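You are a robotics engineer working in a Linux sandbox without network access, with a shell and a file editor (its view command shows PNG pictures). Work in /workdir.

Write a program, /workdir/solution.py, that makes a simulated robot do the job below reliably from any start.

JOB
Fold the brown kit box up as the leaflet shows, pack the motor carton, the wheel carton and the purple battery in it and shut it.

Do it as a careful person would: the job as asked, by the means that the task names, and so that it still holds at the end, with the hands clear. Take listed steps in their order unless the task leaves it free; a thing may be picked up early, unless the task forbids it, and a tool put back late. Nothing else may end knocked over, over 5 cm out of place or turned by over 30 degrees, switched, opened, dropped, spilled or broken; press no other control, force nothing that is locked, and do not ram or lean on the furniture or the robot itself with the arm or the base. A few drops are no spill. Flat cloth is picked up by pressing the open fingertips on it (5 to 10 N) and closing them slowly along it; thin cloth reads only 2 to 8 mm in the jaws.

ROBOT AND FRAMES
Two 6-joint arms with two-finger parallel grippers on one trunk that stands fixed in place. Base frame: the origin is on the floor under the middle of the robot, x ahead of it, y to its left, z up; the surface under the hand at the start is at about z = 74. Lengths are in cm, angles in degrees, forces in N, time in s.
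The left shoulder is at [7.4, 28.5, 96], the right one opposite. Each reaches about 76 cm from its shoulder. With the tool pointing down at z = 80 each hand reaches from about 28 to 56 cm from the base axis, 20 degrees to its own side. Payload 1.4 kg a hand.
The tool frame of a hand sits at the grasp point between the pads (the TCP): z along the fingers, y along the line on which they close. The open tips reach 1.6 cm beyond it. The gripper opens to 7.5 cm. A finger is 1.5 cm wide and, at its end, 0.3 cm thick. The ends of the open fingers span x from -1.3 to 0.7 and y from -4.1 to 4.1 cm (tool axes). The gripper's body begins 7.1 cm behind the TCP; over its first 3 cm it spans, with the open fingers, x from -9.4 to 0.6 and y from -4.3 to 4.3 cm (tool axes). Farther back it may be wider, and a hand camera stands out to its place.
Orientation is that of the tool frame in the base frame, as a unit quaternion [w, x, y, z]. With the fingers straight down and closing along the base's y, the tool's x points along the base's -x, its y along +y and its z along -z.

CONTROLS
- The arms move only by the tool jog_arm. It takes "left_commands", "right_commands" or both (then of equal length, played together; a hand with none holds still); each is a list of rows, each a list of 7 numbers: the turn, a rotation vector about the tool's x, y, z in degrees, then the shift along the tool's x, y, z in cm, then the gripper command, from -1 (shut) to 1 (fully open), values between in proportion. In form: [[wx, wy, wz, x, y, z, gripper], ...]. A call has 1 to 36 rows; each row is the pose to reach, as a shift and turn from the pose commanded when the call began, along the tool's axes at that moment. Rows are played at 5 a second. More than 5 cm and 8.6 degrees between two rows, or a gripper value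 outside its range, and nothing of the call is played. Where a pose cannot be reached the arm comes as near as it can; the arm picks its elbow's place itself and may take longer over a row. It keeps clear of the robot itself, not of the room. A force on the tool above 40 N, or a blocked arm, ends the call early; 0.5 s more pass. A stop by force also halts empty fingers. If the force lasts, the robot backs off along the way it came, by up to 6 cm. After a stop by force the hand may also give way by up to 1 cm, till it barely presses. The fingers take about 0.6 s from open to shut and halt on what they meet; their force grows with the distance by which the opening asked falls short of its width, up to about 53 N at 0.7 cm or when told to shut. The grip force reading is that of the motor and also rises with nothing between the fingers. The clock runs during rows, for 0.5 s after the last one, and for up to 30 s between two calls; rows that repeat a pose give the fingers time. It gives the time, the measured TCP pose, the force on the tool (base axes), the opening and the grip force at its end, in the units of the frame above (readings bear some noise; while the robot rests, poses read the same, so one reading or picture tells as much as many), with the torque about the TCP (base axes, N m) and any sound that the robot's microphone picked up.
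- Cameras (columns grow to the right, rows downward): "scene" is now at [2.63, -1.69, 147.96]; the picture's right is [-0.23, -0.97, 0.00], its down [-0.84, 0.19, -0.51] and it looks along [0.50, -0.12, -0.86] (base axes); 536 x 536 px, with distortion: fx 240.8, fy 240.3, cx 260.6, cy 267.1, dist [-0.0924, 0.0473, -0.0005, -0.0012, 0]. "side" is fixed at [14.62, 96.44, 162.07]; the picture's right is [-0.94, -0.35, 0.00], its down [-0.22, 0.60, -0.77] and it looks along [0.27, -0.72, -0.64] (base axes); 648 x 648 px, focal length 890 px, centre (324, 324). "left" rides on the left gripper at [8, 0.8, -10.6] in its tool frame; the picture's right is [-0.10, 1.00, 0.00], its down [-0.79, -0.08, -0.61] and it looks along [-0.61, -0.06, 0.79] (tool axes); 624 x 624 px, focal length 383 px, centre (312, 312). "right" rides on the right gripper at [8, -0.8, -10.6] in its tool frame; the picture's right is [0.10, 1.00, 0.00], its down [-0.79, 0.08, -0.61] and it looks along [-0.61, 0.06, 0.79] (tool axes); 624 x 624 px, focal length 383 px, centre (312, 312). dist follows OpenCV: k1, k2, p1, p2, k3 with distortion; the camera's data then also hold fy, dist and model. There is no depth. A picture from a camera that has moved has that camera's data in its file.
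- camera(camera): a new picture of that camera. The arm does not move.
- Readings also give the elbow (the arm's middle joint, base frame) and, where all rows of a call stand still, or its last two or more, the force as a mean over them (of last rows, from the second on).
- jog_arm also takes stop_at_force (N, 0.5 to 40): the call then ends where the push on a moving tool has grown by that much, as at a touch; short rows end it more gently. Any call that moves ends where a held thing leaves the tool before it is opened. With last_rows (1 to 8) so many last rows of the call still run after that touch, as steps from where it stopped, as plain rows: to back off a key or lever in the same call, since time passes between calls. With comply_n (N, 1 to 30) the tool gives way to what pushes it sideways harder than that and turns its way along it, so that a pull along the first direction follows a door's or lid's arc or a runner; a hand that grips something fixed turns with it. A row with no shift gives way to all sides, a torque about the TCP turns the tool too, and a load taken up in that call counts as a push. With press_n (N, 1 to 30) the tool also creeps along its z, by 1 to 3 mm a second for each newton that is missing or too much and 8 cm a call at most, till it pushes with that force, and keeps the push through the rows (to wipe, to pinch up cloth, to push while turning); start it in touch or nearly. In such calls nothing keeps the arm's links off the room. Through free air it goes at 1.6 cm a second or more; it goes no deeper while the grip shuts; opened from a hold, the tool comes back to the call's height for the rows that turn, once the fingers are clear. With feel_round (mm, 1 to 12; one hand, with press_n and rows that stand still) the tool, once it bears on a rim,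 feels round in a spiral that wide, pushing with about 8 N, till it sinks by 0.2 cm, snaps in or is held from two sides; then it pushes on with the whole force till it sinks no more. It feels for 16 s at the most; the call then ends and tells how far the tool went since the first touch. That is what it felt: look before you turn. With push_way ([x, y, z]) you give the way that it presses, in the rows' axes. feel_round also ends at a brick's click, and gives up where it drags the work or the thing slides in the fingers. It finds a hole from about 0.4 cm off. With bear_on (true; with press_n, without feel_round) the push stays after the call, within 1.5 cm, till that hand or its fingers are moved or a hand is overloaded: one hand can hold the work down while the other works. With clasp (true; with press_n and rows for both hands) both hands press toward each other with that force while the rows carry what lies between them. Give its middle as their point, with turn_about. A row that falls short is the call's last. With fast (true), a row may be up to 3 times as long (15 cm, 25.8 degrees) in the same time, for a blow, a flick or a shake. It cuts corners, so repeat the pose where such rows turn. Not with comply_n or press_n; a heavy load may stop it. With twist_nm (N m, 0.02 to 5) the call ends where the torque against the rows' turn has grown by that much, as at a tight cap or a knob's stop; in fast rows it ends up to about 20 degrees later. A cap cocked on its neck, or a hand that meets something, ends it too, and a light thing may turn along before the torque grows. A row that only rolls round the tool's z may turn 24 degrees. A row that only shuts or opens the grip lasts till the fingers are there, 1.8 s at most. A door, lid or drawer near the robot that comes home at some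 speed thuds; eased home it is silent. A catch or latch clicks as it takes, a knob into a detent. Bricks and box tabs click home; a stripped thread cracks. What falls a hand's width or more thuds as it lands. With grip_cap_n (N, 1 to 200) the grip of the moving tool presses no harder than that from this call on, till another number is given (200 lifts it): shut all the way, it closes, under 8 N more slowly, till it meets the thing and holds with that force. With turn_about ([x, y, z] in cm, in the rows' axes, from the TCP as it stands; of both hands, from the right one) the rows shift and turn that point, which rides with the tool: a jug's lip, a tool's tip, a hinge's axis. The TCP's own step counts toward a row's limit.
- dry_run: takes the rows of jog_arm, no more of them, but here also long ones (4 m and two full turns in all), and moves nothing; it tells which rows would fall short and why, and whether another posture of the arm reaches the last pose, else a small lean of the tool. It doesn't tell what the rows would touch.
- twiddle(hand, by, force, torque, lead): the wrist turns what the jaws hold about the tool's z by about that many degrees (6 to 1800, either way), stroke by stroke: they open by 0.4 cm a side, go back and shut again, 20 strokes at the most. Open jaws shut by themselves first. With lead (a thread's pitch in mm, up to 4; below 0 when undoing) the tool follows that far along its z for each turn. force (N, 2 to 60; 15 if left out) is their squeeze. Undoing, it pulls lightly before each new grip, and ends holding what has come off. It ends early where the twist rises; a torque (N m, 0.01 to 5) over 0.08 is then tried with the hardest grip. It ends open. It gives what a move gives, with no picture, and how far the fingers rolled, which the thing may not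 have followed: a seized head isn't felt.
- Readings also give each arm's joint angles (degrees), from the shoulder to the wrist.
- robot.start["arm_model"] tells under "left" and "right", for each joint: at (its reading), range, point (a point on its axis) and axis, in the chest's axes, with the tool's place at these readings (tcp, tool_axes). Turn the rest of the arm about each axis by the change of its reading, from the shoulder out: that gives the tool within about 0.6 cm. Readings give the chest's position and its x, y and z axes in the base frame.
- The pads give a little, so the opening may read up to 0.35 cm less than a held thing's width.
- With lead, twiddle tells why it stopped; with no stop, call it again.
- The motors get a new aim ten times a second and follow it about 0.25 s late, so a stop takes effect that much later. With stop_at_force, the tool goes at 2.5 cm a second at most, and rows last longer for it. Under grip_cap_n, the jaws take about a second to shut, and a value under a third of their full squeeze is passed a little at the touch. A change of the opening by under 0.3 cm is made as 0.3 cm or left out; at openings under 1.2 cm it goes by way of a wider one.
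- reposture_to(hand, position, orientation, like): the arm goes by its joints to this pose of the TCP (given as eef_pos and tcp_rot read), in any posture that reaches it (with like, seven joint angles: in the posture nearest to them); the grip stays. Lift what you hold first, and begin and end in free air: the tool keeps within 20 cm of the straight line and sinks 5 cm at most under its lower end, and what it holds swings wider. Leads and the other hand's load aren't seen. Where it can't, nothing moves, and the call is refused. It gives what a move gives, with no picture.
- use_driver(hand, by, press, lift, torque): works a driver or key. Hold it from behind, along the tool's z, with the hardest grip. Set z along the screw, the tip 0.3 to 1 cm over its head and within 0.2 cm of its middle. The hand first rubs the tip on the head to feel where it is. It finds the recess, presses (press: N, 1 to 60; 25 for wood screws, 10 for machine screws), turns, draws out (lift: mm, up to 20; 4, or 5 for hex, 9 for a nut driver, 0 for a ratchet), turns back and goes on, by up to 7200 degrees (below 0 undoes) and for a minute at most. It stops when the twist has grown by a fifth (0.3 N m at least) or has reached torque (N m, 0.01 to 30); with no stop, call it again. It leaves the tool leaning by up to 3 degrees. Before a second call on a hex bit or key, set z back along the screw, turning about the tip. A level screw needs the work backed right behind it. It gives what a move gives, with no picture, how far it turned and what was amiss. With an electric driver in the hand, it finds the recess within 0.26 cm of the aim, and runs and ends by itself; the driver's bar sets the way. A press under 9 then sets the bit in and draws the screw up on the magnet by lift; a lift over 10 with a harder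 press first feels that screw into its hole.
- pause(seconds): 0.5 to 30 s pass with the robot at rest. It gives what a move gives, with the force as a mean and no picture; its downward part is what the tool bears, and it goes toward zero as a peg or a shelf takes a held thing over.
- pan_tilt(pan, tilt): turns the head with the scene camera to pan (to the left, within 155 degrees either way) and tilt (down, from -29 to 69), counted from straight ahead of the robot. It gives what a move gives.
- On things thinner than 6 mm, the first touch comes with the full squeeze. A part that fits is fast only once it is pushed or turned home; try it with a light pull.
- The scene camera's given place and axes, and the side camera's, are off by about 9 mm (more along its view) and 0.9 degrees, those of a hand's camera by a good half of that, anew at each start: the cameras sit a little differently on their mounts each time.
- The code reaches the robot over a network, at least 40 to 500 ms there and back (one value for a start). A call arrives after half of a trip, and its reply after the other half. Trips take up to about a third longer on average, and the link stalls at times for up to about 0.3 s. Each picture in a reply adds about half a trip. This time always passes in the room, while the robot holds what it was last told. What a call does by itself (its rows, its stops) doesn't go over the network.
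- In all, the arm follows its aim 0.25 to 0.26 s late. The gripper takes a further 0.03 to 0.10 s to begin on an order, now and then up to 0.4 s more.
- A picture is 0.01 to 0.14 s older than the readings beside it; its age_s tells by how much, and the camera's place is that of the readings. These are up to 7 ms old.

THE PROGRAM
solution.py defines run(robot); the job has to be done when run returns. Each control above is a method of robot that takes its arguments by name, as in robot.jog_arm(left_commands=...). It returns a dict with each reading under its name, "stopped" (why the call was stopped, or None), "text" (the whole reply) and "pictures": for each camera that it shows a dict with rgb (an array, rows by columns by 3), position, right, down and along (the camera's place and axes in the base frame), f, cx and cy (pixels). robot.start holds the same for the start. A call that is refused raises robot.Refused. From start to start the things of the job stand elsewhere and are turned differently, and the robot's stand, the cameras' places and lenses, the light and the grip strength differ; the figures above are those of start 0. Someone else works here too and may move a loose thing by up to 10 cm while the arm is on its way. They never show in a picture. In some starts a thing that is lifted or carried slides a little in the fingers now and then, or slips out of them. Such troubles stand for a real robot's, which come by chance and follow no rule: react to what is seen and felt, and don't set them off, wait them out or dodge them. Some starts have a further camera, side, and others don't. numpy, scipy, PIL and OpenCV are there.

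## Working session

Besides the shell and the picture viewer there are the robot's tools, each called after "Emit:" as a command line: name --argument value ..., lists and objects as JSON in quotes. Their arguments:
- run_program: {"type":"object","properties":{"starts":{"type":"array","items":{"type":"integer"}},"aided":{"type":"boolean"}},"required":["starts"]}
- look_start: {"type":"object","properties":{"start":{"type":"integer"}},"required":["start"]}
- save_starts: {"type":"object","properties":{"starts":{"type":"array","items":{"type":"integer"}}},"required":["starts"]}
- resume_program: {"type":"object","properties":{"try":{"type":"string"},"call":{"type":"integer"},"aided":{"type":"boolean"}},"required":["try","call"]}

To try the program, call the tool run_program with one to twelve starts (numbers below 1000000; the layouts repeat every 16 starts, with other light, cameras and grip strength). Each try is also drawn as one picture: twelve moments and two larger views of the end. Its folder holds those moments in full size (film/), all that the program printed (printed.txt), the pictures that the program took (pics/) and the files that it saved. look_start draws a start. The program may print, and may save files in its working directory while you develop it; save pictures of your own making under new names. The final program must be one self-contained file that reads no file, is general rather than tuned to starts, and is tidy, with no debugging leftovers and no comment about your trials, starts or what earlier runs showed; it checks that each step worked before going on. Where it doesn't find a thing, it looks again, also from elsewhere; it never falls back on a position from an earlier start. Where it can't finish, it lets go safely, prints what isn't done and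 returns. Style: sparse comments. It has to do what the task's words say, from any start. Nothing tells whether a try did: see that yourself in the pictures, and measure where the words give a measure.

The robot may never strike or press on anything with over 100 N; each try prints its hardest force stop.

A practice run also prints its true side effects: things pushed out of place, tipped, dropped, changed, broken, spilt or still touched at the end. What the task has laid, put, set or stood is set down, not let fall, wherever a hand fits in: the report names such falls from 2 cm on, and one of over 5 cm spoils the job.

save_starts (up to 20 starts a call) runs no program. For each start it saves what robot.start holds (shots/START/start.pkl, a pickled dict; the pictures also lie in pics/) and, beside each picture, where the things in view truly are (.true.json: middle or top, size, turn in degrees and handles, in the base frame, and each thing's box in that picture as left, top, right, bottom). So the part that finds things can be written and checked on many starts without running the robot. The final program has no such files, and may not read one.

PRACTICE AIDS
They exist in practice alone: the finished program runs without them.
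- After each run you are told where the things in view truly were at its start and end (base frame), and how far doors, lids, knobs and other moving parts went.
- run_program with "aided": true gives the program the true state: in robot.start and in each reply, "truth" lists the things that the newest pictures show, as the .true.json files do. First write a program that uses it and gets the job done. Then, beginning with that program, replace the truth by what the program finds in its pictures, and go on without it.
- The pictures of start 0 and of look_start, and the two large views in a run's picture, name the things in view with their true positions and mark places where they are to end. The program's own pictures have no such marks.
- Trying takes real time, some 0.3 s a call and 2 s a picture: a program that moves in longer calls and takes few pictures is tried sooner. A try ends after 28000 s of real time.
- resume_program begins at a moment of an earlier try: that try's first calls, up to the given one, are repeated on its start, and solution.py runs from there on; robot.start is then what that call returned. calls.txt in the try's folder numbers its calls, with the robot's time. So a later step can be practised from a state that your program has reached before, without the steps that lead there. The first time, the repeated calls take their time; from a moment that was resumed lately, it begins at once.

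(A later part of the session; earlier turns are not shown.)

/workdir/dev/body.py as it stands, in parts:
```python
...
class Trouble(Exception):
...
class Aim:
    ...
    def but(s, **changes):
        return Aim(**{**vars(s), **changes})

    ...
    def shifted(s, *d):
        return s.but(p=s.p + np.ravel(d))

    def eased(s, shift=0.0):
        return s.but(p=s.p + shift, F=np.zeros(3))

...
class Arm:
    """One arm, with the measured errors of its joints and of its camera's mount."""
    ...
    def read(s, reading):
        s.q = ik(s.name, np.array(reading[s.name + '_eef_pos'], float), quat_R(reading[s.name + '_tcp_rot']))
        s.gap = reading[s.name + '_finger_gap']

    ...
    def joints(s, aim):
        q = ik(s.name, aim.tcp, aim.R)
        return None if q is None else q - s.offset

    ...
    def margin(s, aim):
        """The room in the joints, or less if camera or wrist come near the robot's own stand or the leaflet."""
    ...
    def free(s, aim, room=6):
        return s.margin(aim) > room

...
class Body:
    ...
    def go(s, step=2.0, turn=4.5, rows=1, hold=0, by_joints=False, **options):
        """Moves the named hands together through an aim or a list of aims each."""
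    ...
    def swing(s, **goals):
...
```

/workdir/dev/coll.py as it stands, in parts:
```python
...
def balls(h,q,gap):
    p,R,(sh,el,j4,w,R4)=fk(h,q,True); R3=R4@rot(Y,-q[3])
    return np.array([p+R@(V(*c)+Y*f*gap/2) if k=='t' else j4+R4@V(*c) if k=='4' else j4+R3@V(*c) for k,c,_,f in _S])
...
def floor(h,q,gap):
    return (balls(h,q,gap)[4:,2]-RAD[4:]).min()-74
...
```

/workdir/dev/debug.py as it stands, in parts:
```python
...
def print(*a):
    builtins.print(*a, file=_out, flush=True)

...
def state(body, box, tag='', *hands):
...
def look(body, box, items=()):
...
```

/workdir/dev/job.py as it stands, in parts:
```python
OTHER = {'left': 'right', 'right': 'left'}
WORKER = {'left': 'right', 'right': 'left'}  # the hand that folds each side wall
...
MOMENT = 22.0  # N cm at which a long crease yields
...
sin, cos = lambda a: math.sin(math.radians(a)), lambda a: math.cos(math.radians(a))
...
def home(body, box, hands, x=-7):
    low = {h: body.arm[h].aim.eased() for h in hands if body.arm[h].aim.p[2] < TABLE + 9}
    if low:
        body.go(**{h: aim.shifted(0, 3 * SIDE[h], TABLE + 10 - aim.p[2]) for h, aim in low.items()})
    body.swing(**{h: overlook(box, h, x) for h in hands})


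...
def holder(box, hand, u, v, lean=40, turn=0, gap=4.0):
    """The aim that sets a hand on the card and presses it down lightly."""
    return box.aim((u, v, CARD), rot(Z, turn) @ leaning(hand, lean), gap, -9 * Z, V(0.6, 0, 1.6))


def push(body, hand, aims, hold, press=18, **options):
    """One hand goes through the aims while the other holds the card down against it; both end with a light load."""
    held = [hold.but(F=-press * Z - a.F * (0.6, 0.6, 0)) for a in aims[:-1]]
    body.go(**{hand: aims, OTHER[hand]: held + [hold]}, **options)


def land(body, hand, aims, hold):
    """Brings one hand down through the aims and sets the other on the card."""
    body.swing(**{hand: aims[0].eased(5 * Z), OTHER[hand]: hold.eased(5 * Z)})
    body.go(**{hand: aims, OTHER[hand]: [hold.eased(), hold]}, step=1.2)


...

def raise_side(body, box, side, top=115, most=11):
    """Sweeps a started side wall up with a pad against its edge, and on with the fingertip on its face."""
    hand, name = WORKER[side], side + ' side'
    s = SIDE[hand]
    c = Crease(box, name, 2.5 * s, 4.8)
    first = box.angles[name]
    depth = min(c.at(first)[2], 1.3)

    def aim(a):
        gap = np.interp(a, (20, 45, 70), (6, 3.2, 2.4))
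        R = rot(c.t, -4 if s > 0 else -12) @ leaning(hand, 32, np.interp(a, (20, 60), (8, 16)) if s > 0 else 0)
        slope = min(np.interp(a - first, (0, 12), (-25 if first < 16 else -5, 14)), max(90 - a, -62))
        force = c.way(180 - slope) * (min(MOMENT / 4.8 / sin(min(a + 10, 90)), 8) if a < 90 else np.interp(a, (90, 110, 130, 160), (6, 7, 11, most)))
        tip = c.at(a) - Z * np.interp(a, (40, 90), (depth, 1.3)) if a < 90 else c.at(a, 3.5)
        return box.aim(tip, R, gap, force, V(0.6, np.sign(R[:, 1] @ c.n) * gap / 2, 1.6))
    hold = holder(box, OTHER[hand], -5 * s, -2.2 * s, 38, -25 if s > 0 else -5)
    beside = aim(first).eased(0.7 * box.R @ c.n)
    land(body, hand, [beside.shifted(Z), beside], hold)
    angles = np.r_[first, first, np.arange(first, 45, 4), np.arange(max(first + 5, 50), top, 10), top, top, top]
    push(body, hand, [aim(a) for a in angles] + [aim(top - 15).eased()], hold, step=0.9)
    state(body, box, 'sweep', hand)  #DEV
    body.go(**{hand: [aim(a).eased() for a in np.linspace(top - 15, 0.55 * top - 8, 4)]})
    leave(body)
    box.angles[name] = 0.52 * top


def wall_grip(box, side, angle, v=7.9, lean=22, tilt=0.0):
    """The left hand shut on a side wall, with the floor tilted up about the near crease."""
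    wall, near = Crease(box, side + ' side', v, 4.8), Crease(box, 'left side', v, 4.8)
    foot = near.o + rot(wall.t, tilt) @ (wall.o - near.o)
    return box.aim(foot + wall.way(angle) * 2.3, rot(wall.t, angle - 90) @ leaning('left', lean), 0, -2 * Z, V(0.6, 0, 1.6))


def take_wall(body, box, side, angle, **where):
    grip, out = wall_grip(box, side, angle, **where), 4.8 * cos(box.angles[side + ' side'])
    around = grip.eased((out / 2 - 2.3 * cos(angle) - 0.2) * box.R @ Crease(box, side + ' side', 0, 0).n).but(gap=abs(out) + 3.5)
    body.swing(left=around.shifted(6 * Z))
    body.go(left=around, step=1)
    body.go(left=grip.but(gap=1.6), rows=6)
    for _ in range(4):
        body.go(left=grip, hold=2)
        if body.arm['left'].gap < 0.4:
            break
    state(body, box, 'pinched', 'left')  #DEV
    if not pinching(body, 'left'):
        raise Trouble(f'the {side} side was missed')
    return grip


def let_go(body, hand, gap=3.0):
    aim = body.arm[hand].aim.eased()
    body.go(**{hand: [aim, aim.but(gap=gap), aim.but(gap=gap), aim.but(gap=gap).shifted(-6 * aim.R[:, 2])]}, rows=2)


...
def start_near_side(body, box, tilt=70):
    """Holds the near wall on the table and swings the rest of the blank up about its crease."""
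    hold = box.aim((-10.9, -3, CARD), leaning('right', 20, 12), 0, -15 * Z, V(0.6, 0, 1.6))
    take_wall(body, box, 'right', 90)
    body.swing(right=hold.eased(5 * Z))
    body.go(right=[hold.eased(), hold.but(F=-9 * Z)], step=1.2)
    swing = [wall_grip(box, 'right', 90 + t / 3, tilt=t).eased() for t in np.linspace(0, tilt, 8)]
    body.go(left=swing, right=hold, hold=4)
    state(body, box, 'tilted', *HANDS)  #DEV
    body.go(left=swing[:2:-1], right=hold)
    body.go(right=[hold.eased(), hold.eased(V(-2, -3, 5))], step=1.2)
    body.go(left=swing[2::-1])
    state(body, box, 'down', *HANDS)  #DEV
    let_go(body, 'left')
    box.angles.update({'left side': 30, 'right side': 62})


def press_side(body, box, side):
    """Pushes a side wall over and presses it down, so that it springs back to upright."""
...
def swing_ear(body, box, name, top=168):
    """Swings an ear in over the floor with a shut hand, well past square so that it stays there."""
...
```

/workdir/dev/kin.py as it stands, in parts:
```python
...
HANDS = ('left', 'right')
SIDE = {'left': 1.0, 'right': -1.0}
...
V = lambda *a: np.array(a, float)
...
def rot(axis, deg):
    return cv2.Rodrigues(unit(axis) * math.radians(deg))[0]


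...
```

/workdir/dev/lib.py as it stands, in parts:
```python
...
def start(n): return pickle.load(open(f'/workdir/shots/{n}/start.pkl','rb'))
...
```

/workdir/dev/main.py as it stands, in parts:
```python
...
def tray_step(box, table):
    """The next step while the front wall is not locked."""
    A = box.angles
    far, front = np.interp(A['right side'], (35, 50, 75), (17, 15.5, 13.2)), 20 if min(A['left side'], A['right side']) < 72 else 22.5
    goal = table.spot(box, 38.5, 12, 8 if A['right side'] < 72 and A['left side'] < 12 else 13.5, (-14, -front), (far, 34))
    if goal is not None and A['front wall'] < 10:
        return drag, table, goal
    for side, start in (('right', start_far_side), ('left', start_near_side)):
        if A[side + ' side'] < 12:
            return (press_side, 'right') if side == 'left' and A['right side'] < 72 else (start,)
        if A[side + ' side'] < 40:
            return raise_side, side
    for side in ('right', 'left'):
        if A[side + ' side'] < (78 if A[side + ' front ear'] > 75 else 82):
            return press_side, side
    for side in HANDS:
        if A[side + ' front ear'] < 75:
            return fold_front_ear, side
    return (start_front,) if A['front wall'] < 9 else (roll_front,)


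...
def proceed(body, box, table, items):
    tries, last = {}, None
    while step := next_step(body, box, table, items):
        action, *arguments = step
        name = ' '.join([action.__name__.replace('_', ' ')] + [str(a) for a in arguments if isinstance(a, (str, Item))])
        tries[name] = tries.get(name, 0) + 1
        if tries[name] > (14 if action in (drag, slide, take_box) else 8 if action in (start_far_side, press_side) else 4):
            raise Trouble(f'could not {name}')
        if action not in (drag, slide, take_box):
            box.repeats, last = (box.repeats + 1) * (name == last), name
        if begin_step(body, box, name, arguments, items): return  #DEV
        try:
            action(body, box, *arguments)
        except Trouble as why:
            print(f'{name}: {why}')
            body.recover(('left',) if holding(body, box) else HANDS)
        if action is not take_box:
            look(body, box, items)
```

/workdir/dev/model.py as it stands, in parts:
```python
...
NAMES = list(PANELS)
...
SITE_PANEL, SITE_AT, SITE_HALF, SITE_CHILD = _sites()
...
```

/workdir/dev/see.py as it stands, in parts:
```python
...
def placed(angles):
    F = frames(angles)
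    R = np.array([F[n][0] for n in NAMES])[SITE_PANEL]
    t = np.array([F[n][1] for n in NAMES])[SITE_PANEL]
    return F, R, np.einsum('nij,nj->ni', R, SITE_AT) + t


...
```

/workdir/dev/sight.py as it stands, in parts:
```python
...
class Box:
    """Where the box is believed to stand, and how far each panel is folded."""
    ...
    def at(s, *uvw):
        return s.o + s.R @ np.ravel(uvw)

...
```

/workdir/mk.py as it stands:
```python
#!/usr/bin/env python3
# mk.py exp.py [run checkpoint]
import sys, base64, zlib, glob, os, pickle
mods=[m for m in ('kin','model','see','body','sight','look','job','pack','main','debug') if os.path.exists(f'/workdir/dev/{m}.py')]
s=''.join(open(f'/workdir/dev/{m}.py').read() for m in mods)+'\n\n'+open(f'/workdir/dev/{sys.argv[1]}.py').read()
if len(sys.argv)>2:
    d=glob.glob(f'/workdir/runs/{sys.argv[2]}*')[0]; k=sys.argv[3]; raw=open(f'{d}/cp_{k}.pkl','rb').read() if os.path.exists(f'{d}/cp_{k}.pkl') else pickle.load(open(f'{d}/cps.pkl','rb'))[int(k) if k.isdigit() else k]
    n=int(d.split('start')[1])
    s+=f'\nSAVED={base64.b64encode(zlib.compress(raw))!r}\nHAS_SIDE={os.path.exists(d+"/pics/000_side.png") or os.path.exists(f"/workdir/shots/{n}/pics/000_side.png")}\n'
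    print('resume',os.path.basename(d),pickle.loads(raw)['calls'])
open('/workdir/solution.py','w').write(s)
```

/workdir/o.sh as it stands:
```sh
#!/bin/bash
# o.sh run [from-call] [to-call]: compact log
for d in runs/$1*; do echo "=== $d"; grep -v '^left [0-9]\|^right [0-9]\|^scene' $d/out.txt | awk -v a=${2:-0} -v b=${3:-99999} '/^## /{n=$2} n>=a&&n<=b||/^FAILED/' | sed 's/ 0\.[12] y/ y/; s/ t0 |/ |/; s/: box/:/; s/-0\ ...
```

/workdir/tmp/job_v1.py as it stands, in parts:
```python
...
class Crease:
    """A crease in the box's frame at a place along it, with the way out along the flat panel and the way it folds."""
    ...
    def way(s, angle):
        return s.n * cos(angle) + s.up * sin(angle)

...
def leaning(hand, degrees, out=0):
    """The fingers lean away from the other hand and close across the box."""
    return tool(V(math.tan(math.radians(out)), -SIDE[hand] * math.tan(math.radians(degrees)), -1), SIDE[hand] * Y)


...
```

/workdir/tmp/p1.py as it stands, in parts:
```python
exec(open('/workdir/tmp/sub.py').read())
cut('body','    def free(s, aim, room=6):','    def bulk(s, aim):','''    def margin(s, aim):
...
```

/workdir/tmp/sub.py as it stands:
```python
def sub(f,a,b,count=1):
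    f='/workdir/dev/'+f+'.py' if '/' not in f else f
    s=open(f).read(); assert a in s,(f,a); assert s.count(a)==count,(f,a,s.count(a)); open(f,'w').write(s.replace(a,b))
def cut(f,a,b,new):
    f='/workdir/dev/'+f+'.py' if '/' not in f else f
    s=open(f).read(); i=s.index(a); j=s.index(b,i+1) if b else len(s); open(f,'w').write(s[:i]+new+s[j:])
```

```bash
cd /workdir; grep -n -A22 'def press_side' tmp/job_v1.py | head -40; cat > tmp/r1.py <<'E'
exec(open('/workdir/dev/lib.py').read())
import coll
S=start(11); body=Body.__new__(Body); body.arm={h:Arm(h,S) for h in HANDS}
for x,y,yaw in ((38.5,12,0),(35,12,0),(37,17,0),(38.5,12,-20),(38.5,12,20)):
  box=Box(x,y,yaw)
  for side in ('right','left'):
    for hand in HANDS:
        best=[]
        for v in (-6,0,6):
          for lean in range(-30,61,10):
           for flip in (1,-1):
            wall=Crease(box,side+' side',v,4.8); top=0
            for a in range(90,171,5):
                R=rot(wall.t,a-90)@leaning(hand,lean)@(np.eye(3) if flip>0 else rot(Z,180))
                aim=box.aim(wall.o+wall.way(a)*2.3,R,0,(0,0,0),V(0.6,0,1.6))
                arm=body.arm[hand]
                if not arm.free(aim,5) or coll.floor(hand,arm.joints(aim),0)<0.6: break
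                top=a
            best.append((top,v,lean,flip))
        print((x,y,yaw),side,hand,sorted(best,reverse=True)[:5])
E
python3 tmp/r1.py; cat dev/coll.py
```

```text
165:def press_side(body, box, side, top=170, most=18):
166-    """Presses a side wall far over, so that it springs back to upright."""
167-    hand = WORKER[side]
168-    s = SIDE[hand]
169-    c = Crease(box, side + ' side', 2 * s, 4.8)
170-    R = tool(V(0.14 if s > 0 else 0.3, -s * 0.3, -1), s * Y)
171-
172-    def aim(a, force=0.0):
173-        return box.aim(c.at(a, 3.2) - 0.5 * c.way(a + 90), R, 0, c.way(180 - max(90 - a, -75)) * force, TIP)
174-    hold = holder(box, OTHER[hand], -4 * s, -6 * s, 38, 0)
175-    first = box.angles[side + ' side']
176-    beside = aim(first).shifted(1.5 * box.R @ c.n)
177-    land(body, hand, [beside.shifted(2 * Z), beside], hold)
178-    over = [aim(a, np.interp(a, (70, 90, 130, 170), (1, 2, 8, most))) for a in np.r_[np.arange(first, top, 10), top, top, top, top]]
179-    push(body, hand, over + [aim(top - 10)], hold, step=0.7)
180-    body.go(**{hand: [aim(a) for a in (130, 110, 90)]})
181-    leave(body)
182-
183-
184-def swing_ear(body, box, name, top=168):
185-    """Swings an ear in over the floor with a shut hand, well past square so that it stays there."""
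186-    hand = 'right' if 'front' in name else 'left'
187-    first = box.angles[name]
(38.5, 12, 0) right left [(155, 6, 0, 1), (155, 6, -10, 1), (155, 0, 10, 1), (155, 0, 0, 1), (155, 0, -10, 1)]
(38.5, 12, 0) right right [(155, 0, 30, 1), (155, -6, 30, 1), (155, -6, 20, 1), (150, 0, 40, 1), (150, -6, 40, 1)]
(38.5, 12, 0) left left [(145, 0, 40, 1), (145, 0, 30, -1), (145, -6, 40, 1), (140, 6, 40, 1), (140, 6, 30, 1)]
(38.5, 12, 0) left right [(150, -6, 40, 1), (145, 0, 40, 1), (135, 6, 40, 1), (135, -6, 30, 1), (130, 6, 50, 1)]
(35, 12, 0) right left [(155, 6, -10, 1), (155, 0, -10, 1), (155, -6, 0, 1), (155, -6, -10, 1), (150, 6, -20, 1)]
(35, 12, 0) right right [(155, 0, 30, 1), (155, -6, 10, 1), (150, 6, 40, 1), (150, 0, 40, 1), (150, -6, 40, 1)]
(35, 12, 0) left left [(150, 0, 40, 1), (150, -6, 40, 1), (145, 6, 40, 1), (145, 6, 30, 1), (145, 6, 20, -1)]
(35, 12, 0) left right [(150, 0, 40, 1), (150, -6, 40, 1), (145, 6, 40, 1), (145, -6, 30, 1), (140, 0, 30, 1)]
(37, 17, 0) right left [(155, 6, -10, 1), (155, 0, 0, 1), (155, 0, -10, 1), (155, -6, 10, 1), (155, -6, 0, 1)]
(37, 17, 0) right right [(155, -6, 30, 1), (150, 0, 40, 1), (150, -6, 40, 1), (130, 6, 50, 1), (130, 0, 50, 1)]
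(37, 17, 0) left left [(145, 0, 40, 1), (145, 0, 20, -1), (145, -6, 40, 1), (145, -6, 30, -1), (145, -6, 20, -1)]
(37, 17, 0) left right [(150, -6, 40, 1), (140, 0, 40, 1), (135, -6, 30, 1), (130, 6, 50, 1), (130, 0, 50, 1)]
(38.5, 12, -20) right left [(155, 6, 30, 1), (155, 6, 10, -1), (155, 6, -10, 1), (155, 6, -30, -1), (155, 0, 0, 1)]
(38.5, 12, -20) right right [(155, 0, 30, 1), (155, 0, 20, 1), (155, -6, 30, 1), (155, -6, 20, 1), (155, -6, 10, 1)]
(38.5, 12, -20) left left [(135, 0, 40, -1), (135, -6, 40, -1), (135, -6, 30, -1), (135, -6, 20, -1), (130, 6, 30, -1)]
(38.5, 12, -20) left right [(155, 0, 30, 1), (155, -6, 30, 1), (150, 6, 40, 1), (150, 0, 40, 1), (150, -6, 40, 1)]
(38.5, 12, 20) right left [(155, 6, 10, 1), (155, 6, 0, 1), (155, 6, -10, 1), (155, 0, 20, 1), (155, 0, 10, 1)]
(38.5, 12, 20) right right [(0, 6, 60, 1), (0, 6, 60, -1), (0, 6, 50, 1), (0, 6, 50, -1), (0, 6, 40, 1)]
(38.5, 12, 20) left left [(155, 0, 30, 1), (155, -6, 30, 1), (150, 6, 40, 1), (150, 6, 30, 1), (150, 6, 20, 1)]
(38.5, 12, 20) left right [(130, 6, 50, 1), (130, 0, 50, 1), (130, -6, 50, 1), (130, -6, 40, -1), (125, 0, 40, 1)]
import numpy as np
from kin import *
_S=[('t',(0,0,0.5),1.0,1),('t',(-1.5,0,-3),1.8,1),('t',(-6,0,-6),2,1),('t',(-1,0,-6),2,1),('t',(-4.4,0,-9),4.5,0),('t',(-4.4,0,-13),3.5,0),('t',(8,0,-11),3,0),('t',(3,0,-11),2,0),('t',(7,0,-14),2,0),
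   ('4',(7.4,0,0),3.7,0),('4',(7.4,0,5.5),4.0,0),('4',(0,2,0),4.1,0),('4',(0,-2,0),4.1,0),('4',(3.5,0,4),3.7,0),('f',(-6,0,0),3,0),('f',(-12,0,0),3,0),('f',(-18,0,0),3,0),('f',(-24.5,0,-6),4.5,0)]
_S=[(k,c,r,sg*f) for k,c,r,f in _S for sg in ((1,-1) if f else (1,))]
RAD=np.array([s[2] for s in _S])
def balls(h,q,gap):
    p,R,(sh,el,j4,w,R4)=fk(h,q,True); R3=R4@rot(Y,-q[3])
    return np.array([p+R@(V(*c)+Y*f*gap/2) if k=='t' else j4+R4@V(*c) if k=='4' else j4+R3@V(*c) for k,c,_,f in _S])
def apart(ql,qr,gl,gr):
    a,b=balls('left',ql,gl),balls('right',qr,gr)
    return (np.linalg.norm(a[:,None]-b[None],axis=2)-RAD[:,None]-RAD[None]).min()
def plate(h,q,gap):
    a=balls(h,q,gap)[:-2]; d=np.maximum(np.maximum(a-(16,45,89.3),V(-20,-45,83)-a),0)
    return (np.linalg.norm(d,axis=1)-RAD[:-2]).min()
def floor(h,q,gap):
    return (balls(h,q,gap)[4:,2]-RAD[4:]).min()-74
def items(q,gap,centres):
    a=balls('right',q,gap); d=np.inf
    for c in centres:
        d=min(d,(np.hypot(np.maximum(np.linalg.norm(a[:,:2]-c[:2],axis=1)-3,0),np.maximum(a[:,2]-77.4,0))-RAD).min())
    return d
```

```bash
cd /workdir; cat > tmp/r2.py <<'E'
exec(open('/workdir/dev/lib.py').read())
import coll
S=start(11); body=Body.__new__(Body); body.arm={h:Arm(h,S) for h in HANDS}
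for x,y,yaw in ((38.5,12,0),(35,12,0),(37,17,0),(41,9,-6),(41,15,6)):
  for side,hand,v,lean in (('right','left',2.5,10),('right','left',2.5,25),('left','right',-3,35),('left','right',-3,42),('left','right',-6,35),('left','right',-6,42),('left','left',0,40),('left','left',4,40)):
    box=Box(x,y,yaw); o=OTHER[side]; box.angles.update({o+' side':85,o+' front ear':-30,o+' back ear':-30})
    P=placed(box.angles)[2]; P=P[[NAMES[k].startswith(o) for k in SITE_PANEL]]@box.R.T+box.o
    wall=Crease(box,side+' side',v,4.8); out=[]
    for a in (90,130,142,150):
        R=rot(wall.t,a-90)@leaning(hand,lean)
        aim=box.aim(wall.o+wall.way(a)*2.3,R,0,(0,0,0),V(0.6,0,1.6)); arm=body.arm[hand]
        q=arm.joints(aim)
        if q is None: out.append('--'); continue
        B=coll.balls(hand,q,0)
        low=B[:,2]-coll.RAD-74; beyond=(B[:,1]-y<-20)
        out.append(f"{a}: m{arm.margin(aim):.0f} t{coll.floor(hand,q,0):.1f} w{(np.linalg.norm(B[:,None]-P,axis=2).min(1)-coll.RAD).min():.1f} i{low[beyond].min(initial=99):.0f}")
    print((x,y,yaw),side,hand,v,lean,' | '.join(out))
E
python3 tmp/r2.py
```

```text
(38.5, 12, 0) right left 2.5 10 90: m41 t8.2 w16.2 i99 | 130: m42 t5.9 w7.0 i99 | 142: m22 t4.0 w4.3 i99 | 150: m13 t2.5 w1.8 i99
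(38.5, 12, 0) right left 2.5 25 90: m46 t7.7 w16.4 i99 | 130: m35 t5.3 w6.9 i99 | 142: m19 t3.7 w4.1 i99 | 150: m6 t2.4 w1.8 i99
(38.5, 12, 0) left right -3 35 90: m35 t5.5 w16.3 i38 | 130: m35 t3.6 w6.7 i29 | 142: m10 t2.3 w2.4 i21 | --
(38.5, 12, 0) left right -3 42 90: m35 t3.9 w16.2 i38 | 130: m33 t2.3 w6.8 i31 | 142: m25 t1.3 w2.6 i26 | 150: m14 t0.5 w-0.0 i20
(38.5, 12, 0) left right -6 35 90: m35 t5.5 w16.3 i10 | 130: m36 t3.6 w6.4 i7 | 142: m13 t2.3 w2.2 i5 | --
(38.5, 12, 0) left right -6 42 90: m35 t3.9 w16.2 i8 | 130: m33 t2.3 w7.0 i6 | 142: m26 t1.3 w2.5 i4 | 150: m12 t0.5 w-0.8 i3
(38.5, 12, 0) left left 0 40 90: m31 t4.3 w16.2 i99 | 130: m28 t2.7 w3.8 i99 | 142: m10 t1.6 w-0.4 i99 | 150: m-53 t0.7 w-2.3 i99
(38.5, 12, 0) left left 4 40 90: m30 t4.3 w16.2 i99 | 130: m23 t2.7 w4.0 i99 | 142: m7 t1.6 w-0.2 i99 | 150: m-55 t0.7 w-3.0 i99
(35, 12, 0) right left 2.5 10 90: m47 t8.2 w16.2 i99 | 130: m31 t5.9 w7.0 i99 | 142: m10 t4.0 w4.3 i99 | 150: m1 t2.5 w1.8 i99
(35, 12, 0) right left 2.5 25 90: m48 t7.7 w16.4 i99 | 130: m27 t5.3 w6.9 i99 | 142: m6 t3.7 w4.1 i99 | 150: m-52 t2.4 w1.8 i99
(35, 12, 0) left right -3 35 90: m21 t5.5 w16.3 i39 | 130: m37 t3.6 w6.9 i32 | 142: m27 t2.3 w2.8 i26 | 150: m9 t1.3 w0.2 i21
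(35, 12, 0) left right -3 42 90: m21 t3.9 w16.2 i38 | 130: m33 t2.3 w7.0 i33 | 142: m25 t1.3 w3.0 i29 | 150: m20 t0.5 w0.4 i25
(35, 12, 0) left right -6 35 90: m21 t5.5 w16.3 i10 | 130: m37 t3.6 w6.8 i7 | 142: m27 t2.3 w2.5 i5 | 150: m10 t1.3 w-0.3 i4
(35, 12, 0) left right -6 42 90: m21 t3.9 w16.2 i8 | 130: m33 t2.3 w7.1 i6 | 142: m25 t1.3 w2.9 i4 | 150: m21 t0.5 w-0.3 i3
(35, 12, 0) left left 0 40 90: m21 t4.3 w16.2 i99 | 130: m35 t2.7 w3.9 i99 | 142: m18 t1.6 w-0.3 i99 | 150: m7 t0.7 w-2.3 i99
(35, 12, 0) left left 4 40 90: m21 t4.3 w16.2 i99 | 130: m30 t2.7 w4.0 i99 | 142: m14 t1.6 w-0.2 i99 | 150: m4 t0.7 w-3.0 i99
(37, 17, 0) right left 2.5 10 90: m45 t8.2 w16.2 i99 | 130: m33 t5.9 w7.0 i99 | 142: m15 t4.0 w4.3 i99 | 150: m5 t2.5 w1.8 i99
(37, 17, 0) right left 2.5 25 90: m39 t7.7 w16.4 i99 | 130: m28 t5.3 w6.9 i99 | 142: m12 t3.7 w4.1 i99 | 150: m-52 t2.4 w1.8 i99
(37, 17, 0) left right -3 35 90: m29 t5.5 w16.3 i37 | 130: m37 t3.6 w6.9 i27 | -- | --
(37, 17, 0) left right -3 42 90: m29 t3.9 w16.2 i32 | 130: m34 t2.3 w7.0 i30 | 142: m25 t1.3 w3.5 i25 | 150: m20 t0.5 w0.9 i19
(37, 17, 0) left right -6 35 90: m29 t5.5 w16.3 i10 | 130: m37 t3.6 w6.9 i7 | 142: m17 t2.3 w2.8 i5 | --
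(37, 17, 0) left right -6 42 90: m29 t3.9 w16.2 i8 | 130: m34 t2.3 w7.1 i6 | 142: m25 t1.3 w3.5 i4 | 150: m20 t0.5 w0.4 i3
(37, 17, 0) left left 0 40 90: m26 t4.3 w16.2 i99 | 130: m25 t2.7 w3.3 i99 | 142: m9 t1.6 w-0.8 i99 | 150: m-52 t0.7 w-2.7 i99
(37, 17, 0) left left 4 40 90: m27 t4.3 w16.2 i99 | 130: m20 t2.7 w3.8 i99 | 142: m6 t1.6 w-0.3 i99 | 150: m-54 t0.7 w-2.8 i99
(41, 9, -6) right left 2.5 10 90: m32 t8.2 w16.2 i99 | 130: m48 t5.9 w7.0 i99 | 142: m32 t4.0 w4.3 i99 | 150: m24 t2.5 w1.8 i99
(41, 9, -6) right left 2.5 25 90: m40 t7.7 w16.4 i99 | 130: m43 t5.3 w6.9 i99 | 142: m32 t3.7 w4.1 i99 | 150: m15 t2.4 w1.8 i99
(41, 9, -6) left right -3 35 90: m44 t5.5 w16.3 i39 | 130: m37 t3.6 w6.9 i30 | 142: m20 t2.3 w2.6 i24 | --
(41, 9, -6) left right -3 42 90: m42 t3.9 w16.2 i38 | 130: m33 t2.3 w7.0 i32 | 142: m25 t1.3 w2.9 i27 | 150: m20 t0.5 w0.2 i23
(41, 9, -6) left right -6 35 90: m42 t5.5 w16.3 i39 | 130: m37 t3.6 w6.6 i31 | 142: m20 t2.3 w2.4 i5 | 150: m-50 t1.3 w-0.5 i4
(41, 9, -6) left right -6 42 90: m41 t3.9 w16.2 i8 | 130: m33 t2.3 w7.1 i6 | 142: m25 t1.3 w2.8 i4 | 150: m21 t0.5 w-0.5 i3
(41, 9, -6) left left 0 40 90: m41 t4.3 w16.2 i99 | 130: m17 t2.7 w3.6 i99 | 142: m-53 t1.6 w-0.5 i99 | 150: m-69 t0.7 w-2.5 i99
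(41, 9, -6) left left 4 40 90: m41 t4.3 w16.2 i99 | 130: m13 t2.7 w3.9 i99 | 142: m-56 t1.6 w-0.3 i99 | 150: m-70 t0.7 w-3.0 i99
(41, 15, 6) right left 2.5 10 90: m39 t8.2 w16.2 i99 | 130: m45 t5.9 w7.0 i99 | 142: m31 t4.0 w4.3 i99 | 150: m21 t2.5 w1.8 i99
(41, 15, 6) right left 2.5 25 90: m47 t7.7 w16.4 i99 | 130: m38 t5.3 w6.9 i99 | 142: m26 t3.7 w4.1 i99 | 150: m9 t2.4 w1.8 i99
(41, 15, 6) left right -3 35 90: m48 t5.5 w16.3 i37 | -- | -- | --
(41, 15, 6) left right -3 42 90: m48 t3.9 w16.2 i32 | 130: m25 t2.3 w6.0 i24 | -- | --
(41, 15, 6) left right -6 35 90: m49 t5.5 w16.3 i6 | 130: m6 t3.6 w5.8 i7 | -- | --
(41, 15, 6) left right -6 42 90: m50 t3.9 w16.2 i4 | 130: m25 t2.3 w6.2 i2 | -- | --
(41, 15, 6) left left 0 40 90: m33 t4.3 w16.2 i99 | 130: m27 t2.7 w3.8 i99 | 142: m8 t1.6 w-0.3 i99 | 150: m-55 t0.7 w-2.3 i99
(41, 15, 6) left left 4 40 90: m31 t4.3 w16.2 i99 | 130: m22 t2.7 w4.0 i99 | 142: m5 t1.6 w-0.2 i99 | 150: m-57 t0.7 w-3.0 i99
```

```bash
cd /workdir; cat > tmp/p2.py <<'E'
exec(open('/workdir/tmp/sub.py').read())
cut('job','def raise_side(','def take_wall(','''def wall_grip(box, side, angle, v=7.9, lean=22, tilt=0.0, hand='left'):
    """A hand shut on a side wall, with the floor tilted up about the near crease."""
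    wall, near = Crease(box, side + ' side', v, 4.8), Crease(box, 'left side', v, 4.8)
    foot = near.o + rot(wall.t, tilt) @ (wall.o - near.o)
    return box.aim(foot + wall.way(angle) * 2.3, rot(wall.t, angle - 90) @ leaning(hand, lean), 0, -2 * Z, V(0.6, 0, 1.6))


def raise_side(body, box, side):
    """Sweeps a started side wall up with a pad against its edge, shuts on it and bends it far over, so that it springs back to upright."""
    hand, name = WORKER[side], side + ' side'
    s, arm = SIDE[hand], body.arm[hand]
    c = Crease(box, name, 2.5 * s, 4.8)
    first = box.angles[name]
    depth = min(c.at(first)[2], 1.3)

    def aim(a):
        gap = np.interp(a, (20, 45, 70), (6, 3.6, 2.8))
        R = rot(c.t, -4 if s > 0 else -12) @ leaning(hand, 32, np.interp(a, (20, 60), (8, 16)) if s > 0 else 0)
        slope = min(np.interp(a - first, (0, 12), (-25 if first < 16 else -5, 14)), 90 - a)
        force = c.way(180 - slope) * min(MOMENT / 4.8 / sin(min(a + 10, 90)), 8)
        return box.aim(c.at(a) - Z * np.interp(a, (40, 80), (depth, 2.2)), R, gap, force, V(0.6, np.sign(R[:, 1] @ c.n) * gap / 2, 1.6))
    hold = holder(box, OTHER[hand], -5 * s, -2.2 * s, 38, -25 if s > 0 else -5)
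    beside = aim(first).eased(0.7 * box.R @ c.n)
    land(body, hand, [beside.shifted(Z), beside], hold)
    grip = lambda a, lean=10 if s > 0 else 42: wall_grip(box, side, a, 2.5 * s, lean, hand=hand).but(F=-4 * Z)
    angles = np.r_[first, first, np.arange(first, 45, 4), np.arange(max(first + 5, 50), 85, 10), 85, 85]
    push(body, hand, [aim(a) for a in angles] + [grip(90, 32).but(gap=2.6), grip(90, 32).but(gap=0.7)], hold, step=0.9, hold_rows=2)
    state(body, box, 'sweep', hand)  #DEV
    body.go(**{OTHER[hand]: hold.eased()})
    home(body, box, [OTHER[hand]])
    body.go(**{hand: grip(90).but(gap=0.7)})
    body.go(**{hand: grip(90)}, hold=4)
    state(body, box, 'pinched', hand)  #DEV
    if not 0.1 < arm.gap < 0.9:
        raise Trouble(f'the {name} was missed')
    over = list(itertools.takewhile(lambda a: arm.free(a, 3), map(grip, np.arange(94, 148, 4))))
    body.go(**{hand: over or grip(90)}, hold=8)
    state(body, box, f'over {90 + 4 * len(over)}', hand)  #DEV
    body.go(**{hand: over[::-1] + [grip(90)]})
    let_go(body, hand, 3.5)
    box.angles.update({name: 82, side + ' front ear': -25, side + ' back ear': -25})


''')
sub('job',", hold, step=0.9, hold_rows=2)",", hold, step=0.9)")
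cut('job','def press_side(','def swing_ear(','')
cut('main',"    for side, start in (('right'","    for side in HANDS:","""    for side, start in (('right', start_far_side), ('left', start_near_side)):
        if A[side + ' side'] < 12:
            return start,
        if A[side + ' side'] < 72:
            return raise_side, side
""")
sub('main',"(start_far_side, press_side)","(start_far_side,)")
E
python3 tmp/p2.py; ./mk.py e54; for n in 11 8; do python3 dev/mock.py $n | cut -c1-150; grep 'over' tmp/out.txt | cut -c1-30; done; echo "P.update(aided=1,stop=['fold front'])
def exp(body, box):
    proceed(body, box, D.table, D.items)" > dev/e55.py; ./mk.py e55 107_start11 56
```

```text
mock ok 728
[27 75s] over 146: box 0.2 -6.
[55 144s] over 146: box 0.2 -6
[69 180s] over 146: box 0.2 -6
["FAILED there is no room to turn the box ['exp:1818', 'proceed:1626', 'next_step:1604']\n"] 465
  near drag/drag:1063: arms/sent/plate/table/joint/endlag/items [12.1 12.   0.5 12.6 11.4 -1.9 11. ]
  near drag/drag:1064: arms/sent/plate/table/joint/endlag/items [20.7 20.7 -1.   5.5 35.9 -7.5 16.6]
  near drag/drag:1067: arms/sent/plate/table/joint/endlag/items [21.3 21.1  0.5  5.5 37.7 -1.7 17.8]
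  near start far side/start_far_side:1104: arms/sent/plate/table/joint/endlag/items [  4.3   4.2   0.5   4.   20.6 -10.8  27.1]
  near start far side/start_far_side:1107: arms/sent/plate/table/joint/endlag/items [  5.8   0.2   1.    4.   30.3 -10.8  34.5]
  near start far side/start_far_side:1112: arms/sent/plate/table/joint/endlag/items [  3.7  -1.5   1.    4.   30.3 -10.8  34.5]
  near start far side/start_far_side:1115: arms/sent/plate/table/joint/endlag/items [ 7.6  7.3  0.6  5.  23.4 -1.7 34.5]
  near raise side right/raise_side:1145:right arms/sent/plate/table/joint/endlag/items [  4.7   6.9   0.3   2.7  45.5 -13.2  20.4]
  near raise side right/raise_side:1155:right arms/sent/plate/table/joint/endlag/items [ 3.4  2.6 -0.1  3.4 17.  -7.1 24.5]
  near raise side right/raise_side:1157:right arms/sent/plate/table/joint/endlag/items [ 3.4  2.6 -0.1  3.4 17.  -3.2 24.5]
  near start near side/start_near_side:1192: arms/sent/plate/table/joint/endlag/items [14.4 14.9  0.2  5.8 40.4 -9.4 22. ]
  near start near side/start_near_side:1194: arms/sent/plate/table/joint/endlag/items [  4.    9.3  -0.2   5.8  40.3 -14.7  22. ]
  near start near side/start_near_side:1196: arms/sent/plate/table/joint/endlag/items [  4.    9.3  -0.2   5.8  40.3 -14.7  22. ]
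  near start near side/start_near_side:1197: arms/sent/plate/table/joint/endlag/items [10.2 10.8 -0.   5.8 42.2 -1.1 21.9]
  near raise side left/raise_side:1142:left arms/sent/plate/table/joint/endlag/items [ 7.5  7.9 -0.   2.7 24.2 -6.8 21.1]
  near fold front ear left/swing_ear:1218:left front ear arms/sent/plate/table/joint/endlag/items [ 9.9 10.3  0.8  5.1 15.1 -1.6 16.5]
  near fold back ear left/swing_ear:1218:left back ear arms/sent/plate/table/joint/endlag/items [13.2 13.9  0.7  5.8 13.4 -1.2 16.4]
[27 74s] over 138: box 2.3 -2.
[67 182s] over 146: box -0.2 -
[81 218s] over 146: box -0.2 -
resume 107_start11 56
```

```bash
cd /workdir; sed -i "s/box.angles.update({'left side': 30, 'right side': 62})/box.angles['left side'] = 28/" dev/job.py; ./mk.py e55 107_start11 56
```

```text
resume 107_start11 56
```

Emit:
resume_program --try "107_start11" --call 56 --aided true

```text
start 11: the program ran to its end; ended at 284 s after 83 calls; force stops 0; side effects: none; picture: runs/108_start11/film.png
truly, at the start (base frame, cm): brown kit box middle [38.7, 5.2, 74.1], turned 9.0 degrees; motor carton middle [48.6, -21.8, 75.9], turned -85.0 degrees; brown kit box inside top [38.7, 5.4, 74.3], turned 9.0 degrees; wheel carton middle [41.2, -22.2, 75.6], turned -85.0 degrees; purple battery middle [33.7, -22.6, 75.2], turned -90.0 degrees; blue parts tray middle [41.2, -22.2, 74.6], turned -87.0 degrees; brown kit box inner wall middle [41.3, -11.1, 74.1], turned to 0.0 degrees (shut 90.0, open 0.0); brown kit box left side middle [27.3, 3.4, 74.1], turned to 0.0 degrees (shut 90.0, open 0.0); brown kit box left front ear middle [29.0, -7.7, 74.1], turned to -0.0 degrees (shut 90.0, open 0.0); brown kit box wall top middle [40.9, -8.4, 74.1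], turned to -0.0 degrees (shut 90.0, open 0.0); brown kit box front wall middle [40.4, -5.7, 74.1], turned to -0.0 degrees (shut 90.0, open 0.0); brown kit box left back ear middle [25.6, 14.3, 74.1], turned to 0.0 degrees (shut 90.0, open 0.0); brown kit box back wall middle [37.0, 16.2, 74.1], turned to -0.0 degrees (shut 90.0, open 0.0); brown kit box right front ear middle [51.9, -4.1, 74.1], turned to -0.0 degrees (shut 90.0, open 0.0); brown kit box left lid wing middle [24.9, 25.3, 74.1], turned to 0.0 degrees (shut 90.0, open 0.0); brown kit box right side middle [50.1, 7.0, 74.1], turned to 0.0 degrees (shut 90.0, open 0.0)
truly, at the end (base frame, cm): brown kit box middle [40.4, 8.9, 74.2], turned 0.0 degrees; motor carton middle [48.6, -21.8, 75.9], turned -85.0 degrees; brown kit box inside top [40.4, 9.1, 74.3], turned 0.0 degrees; wheel carton middle [41.2, -22.2, 75.6], turned -85.0 degrees; purple battery middle [33.7, -22.6, 75.2], turned -90.0 degrees; brown kit box left front ear middle [30.7, -2.4, 76.5], turned to -1.0 degrees (shut 90.0, open 0.0); brown kit box left back ear middle [30.6, 19.8, 76.5], turned to -1.2 degrees (shut 90.0, open 0.0); brown kit box left lid wing middle [29.7, 30.8, 74.2], turned to 1.4 degrees (shut 90.0, open 0.0); brown kit box wall top middle [40.5, -4.9, 74.2], turned to 1.0 degrees (shut 90.0, open 0.0); brown kit box inner wall middle [40.5, -7.6, 74.3], turned to 0.0 degrees (shut 90.0, open 0.0); brown kit box front wall middle [40.4, -2.2, 74.2], turned to 0.6 degrees (shut 90.0, open 0.0); brown kit box lid middle [40.2, 30.5, 74.1], turned to 0.1 degrees (shut 90.0, open 0.0); brown kit box left side middle [30.7, 8.8, 76.5], turned to 77.6 degrees (shut 90.0, open 0.0); brown kit box back wall middle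 [40.3, 20.0, 74.2], turned to -0.1 degrees (shut 90.0, open 0.0); brown kit box lid flap middle [40.2, 40.6, 74.2], turned to 0.4 degrees (shut 90.0, open 0.0); brown kit box right front ear middle [50.3, -2.3, 76.5], turned to -4.1 degrees (shut 90.0, open 0.0)
truly, parts that move: brown kit box inner wall turns from 90 (shut) to 0 (open) degrees: 0 at the start, 0 to 0.1 on the way, 0 at the end; brown kit box left side turns from 90 (shut) to 0 (open) degrees: 0 at the start, 0 to 141.1 on the way, 77.6 at the end; brown kit box left front ear turns from 90 (shut) to 0 (open) degrees: -0 at the start, -10.1 to 6 on the way, -1 at the end; brown kit box wall top turns from 90 (shut) to 0 (open) degrees: -0 at the start, -0 to 1.3 on the way, 1 at the end; brown kit box front wall turns from 90 (shut) to 0 (open) degrees: -0 at the start, -0 to 4.2 on the way, 0.6 at the end; brown kit box left back ear turns from 90 (shut) to 0 (open) degrees: 0 at the start, -10.3 to 0.4 on the way, -1.2 at the end; brown kit box back wall turns from 90 (shut) to 0 (open) degrees: -0 at the start, -2.6 to 4 on the way, -0.1 at the end; brown kit box right front ear turns from 90 (shut) to 0 (open) degrees: -0 at the start, -16.7 to -0 on the way, -4.1 at the end
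```

```bash
cd /workdir; ./o.sh 108 | grep -v 'seen\|landed\|again' | head -60
```

```text
=== runs/108_start11
## 56 raise side right
[59 137s] sweep: -0.2 0 y-0 | RS 58 RBE 36 | l 11.3,2.3,3.3 e 2.2,-0.2,0.8 F -1,-1,-6 g 0.9/25
[64 151s] pinched: -0.3 0.1 y-0 | RS 64 RBE 36 | l 10.9,2.5,3.5 e 1.7,0,1.0 F -2,-1,-4 g 0.7/18
   !! 65 stopped in row 16 (left hand): the held thing left the tool
[66 157s] over 146: -0.1 0 y-0 | RS 47 RBE 36 | l 6.8,3.2,0.7 e -0.4,0.7,-0.7 F -1,-0,-3 g 0/38
[78 170s] look: 0.2 -0.1 y-0 | RS 44 RBE 36
## 78 raise side right
   !! 81 stopped in row 19 (left hand): the held thing left the tool
   !! 82 stopped in row 1 (left hand): the held thing left the tool
[83 184s] sweep: -0.3 0 y-0 | RS 80 RBE 36 | l 9.6,2.5,2.4 e 0.4,0,-0.1 F -1,-0,-4 g 0.7/4
[89 194s] pinched: -0.4 -0.5 y-0 | RS 89 RBE 36 | l 8.8,2.4,2.1 e -0.3,-0.1,-0.4 F -0,0,-2 g 0.2/47
[90 199s] over 146: -0.8 -0.2 y-0 | RS 144 RFE -17 RBE -18 | l 6.7,2.6,1.5 e -0.6,0.1,0.1 F 3,-0,-5 g 0.2/48
[101 211s] look: -0.4 -0.7 y-1 | RS 78 RFE -4 RBE -3
## 101 start near side
[105 220s] pinched: -0.5 0 y-1 | RS 89 RFE -4 | l 8.8,7.9,2.1 e -0.4,0,-0.4 F -0,0,-1 g 0.2/53
[108 230s] tilted: -6.0 -0.5 9.3 y-8 t66 | FW 3 BW 4 LID 12 LS 63 LFE 4 RS 49 RBE 3 | l -2.9,6.9,19.8 e 0.9,-1.0,0.3 F -2,2,1 g 0.2/54 | r -11.2,-2.7,1.1 e -0.3,0.3,0.8 F 1,1,-18 g 0/36
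[111 237s] down: -0.4 -0.2 0.4 y-1 t2 | BW -3 LS 28 RS 90 | l 9.0,7.7,2.5 e -0.1,-0.2,0.1 F -0,0,0 g 0.2/53 | r -12.7,-5.9,5.3 e 0.3,0,0 F -1,0,0 g 0/36
[120 245s] look: -0.4 -0.2 y-1 | LS 28 RS 78 RFE -4
## 120 raise side left
[123 257s] sweep: -0.2 0.1 y0 | LS 82 RS 79 RFE -4 | r -9.6,-2.5,1.9 e -0.5,0,-0.6 F 0,-1,-1 g 0.6/5
[128 266s] pinched: -0.5 -0.7 y0 | LS 90 RS 78 RFE -4 | r -9.5,-3.3,1.6 e -0.3,-0.8,-0.8 F -1,-1,-0 g 0.2/53
[129 271s] over 146: 1.5 -0.1 y-1 t1 | LS 141 LFE -10 LBE -10 RS 78 RFE -4 | r -6.6,-2.5,1.0 e 0.6,0,-0.4 F 0,-1,-1 g 0.2/53
[139 283s] look: -0.1 -1.1 y-1 | LS 78 RS 78 RFE -4
## 139 fold front ear left
```

```bash
cd /workdir; grep -h 'pinched' runs/10[56]*/out.txt | cut -c1-170 | head -30; python3 - <<'E'
import pickle,glob
L=pickle.load(open(glob.glob('/workdir/runs/108*')[0]+'/log.pkl','rb'))[0]
for n,c,r in L:
    if 58<=n<=66 or 82<=n<=90: print(n,c,r.get('clock'),r.get('left_finger_gap'),r.get('left_gripper_force'))
E
```

```text
[77 201s] pinched: box -2.0 0.2 0.1 y-2 t0 | RS 64 RBE 23 | l 8.3,7.7,3.3 e -0.9,-0.2,0.9 F 1,-0,-6 g 0.7/26
[100 243s] pinched: box -0.9 0.3 0.1 y-2 t0 | RS 79 RBE 23 | l 8.3,7.7,3.0 e -0.9,-0.2,0.5 F 1,0,-5 g 0.5/10
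[124 285s] pinched: box -0.9 0.2 0.1 y-2 t0 | RS 72 RBE 23 | l 8.7,7.7,2.9 e -0.5,-0.2,0.4 F 1,0,-3 g 0.8/7
[145 318s] pinched: box -0.6 0.3 0.1 y-2 t0 | RS 85 RBE 23 | l 8.2,7.7,2.8 e -1.0,-0.2,0.3 F 1,0,-3 g 0.3/12
[214 452s] pinched: box 0.0 -0.3 0.2 y-2 t0 | LS 83 LFE -36 LBE -37 LLW 1 RS 62 RBE 12 | l -10.2,5.6,2.0 e -0.7,0.1,-0.4 F 0,0,-1 g 0.2/53
[230 483s] pinched: box -0.5 0.1 0.1 y-1 t0 | LS 90 LFE 89 LBE -37 RS 80 RFE -1 RBE 12 | l 8.4,5.3,3.1 e -1.1,-0.2,0.7 F 2,-0,-5 g 0.2/53
[246 513s] pinched: box 0.1 0.1 0.2 y-2 t0 | LS 89 LFE 88 LBE -37 RS 89 RFE 93 RBE 12 | l 8.6,5.2,2.6 e -0.6,-0.3,0.1 F 1,0,-4 g 0.2/53
[66 158s] pinched: box -0.2 -0.1 0.1 y1 t0 | LBE 1 RS 87 RBE 3 | l 8.2,7.7,3.1 e -0.9,-0.2,0.7 F 1,-0,-6 g 0.3/24
[116 253s] pinched: box 0.0 0.0 0.1 y0 t0 | FW 1 LS 20 LFE 1 LBE 1 LLW 1 RS 64 RBE 10 | l -9.8,6.0,2.1 e -0.3,0.5,-0.4 F -1,0,1 g 0.0/41
[128 269s] pinched: box 0.0 0.0 0.1 y0 t0 | FW 1 LS 20 LFE 1 LBE 1 LLW 1 RS 64 RBE 10 | l -10.1,6.1,1.9 e -0.6,0.6,-0.5 F -1,1,2 g 0.0/40
[140 284s] pinched: box 0.0 0.0 0.1 y0 t0 | FW 1 LS 20 LFE 1 LBE 1 LLW 1 RS 64 RBE 10 | l -9.8,5.9,2.1 e -0.3,0.4,-0.3 F -1,1,2 g 0.0/41
[152 300s] pinched: box 0.0 0.0 0.1 y0 t0 | FW 1 LS 20 LFE 1 LBE 1 LLW 1 RS 64 RBE 10 | l -10.0,6.0,1.9 e -0.5,0.5,-0.5 F -1,1,3 g 0.0/40
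[74 178s] pinched: box -0.3 -0.1 0.1 y0 t0 | RS 84 RBE 8 | l 7.2,7.9,3.3 e -2.0,0.0,0.9 F 3,-1,-9 g 0.2/58
[93 209s] pinched: box -0.3 0.1 0.1 y-1 t0 | RS 68 RBE 15 | l 8.5,7.9,3.0 e -0.6,-0.0,0.5 F 1,-0,-6 g 0.8/10
[109 235s] pinched: box -0.3 0.1 0.1 y-1 t0 | RS 70 RBE 15 | l 8.4,7.9,3.0 e -0.8,0.0,0.5 F 2,-0,-6 g 0.7/12
[125 256s] pinched: box -0.3 0.1 0.1 y0 t0 | RS 77 RBE 15 | l 7.7,7.9,3.2 e -1.4,0.0,0.7 F 2,-1,-8 g 0.5/18
58 jog_arm 131.4 6.0 0.1
59 jog_arm 137.4 0.86 25.1
60 jog_arm 138.8 0.86 25.4
61 jog_arm 140.6 0.86 24.7
62 jog_arm 143.2 0.84 23.8
63 jog_arm 144.8 0.72 17.6
64 jog_arm 151.2 0.72 17.6
65 jog_arm 155.3 0.0 37.3
66 jog_arm 157.1 0.0 38.0
82 jog_arm 182.5 0.64 1.8
83 jog_arm 183.5 0.68 4.0
84 jog_arm 184.9 0.68 3.6
85 jog_arm 186.7 0.68 4.1
86 jog_arm 189.3 0.68 4.3
87 reposture_to 190.1 0.68 3.3
88 jog_arm 191.9 0.68 3.3
89 jog_arm 193.8 0.2 47.2
90 jog_arm 198.8 0.22 47.8
```

```bash
cd /workdir; cat > dev/e56.py <<'E'
P.update(aided=1)
def exp(body, box):
    side='right'
    for cap in (50, 35):
        grip, out = wall_grip(box, side, 86, v=2.5, lean=10).but(F=-4*Z), 4.8 * cos(box.angles[side + ' side'])
        around = grip.eased((out / 2 - 2.3 * cos(86) - 0.2) * box.R @ Crease(box, side + ' side', 0, 0).n).but(gap=abs(out) + 3.5)
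        body.swing(left=around.shifted(6 * Z))
        body.go(left=around, step=1)
        body.go(left=[around.but(gap=out+0.5,F=-2*Z)], rows=2)
        state(body, box, 'around', 'left')
        for k in range(3):
            body.go(left=grip, hold=2, grip_cap_n=cap)
            state(body, box, f'cap {cap}', 'left')
        body.go(left=grip, hold=2, grip_cap_n=200)
        state(body, box, f'lifted', 'left')
        let_go(body, 'left', 6)
        look(body, box)
E
./mk.py e56 108 78
```

```text
resume 108_start11 78
```

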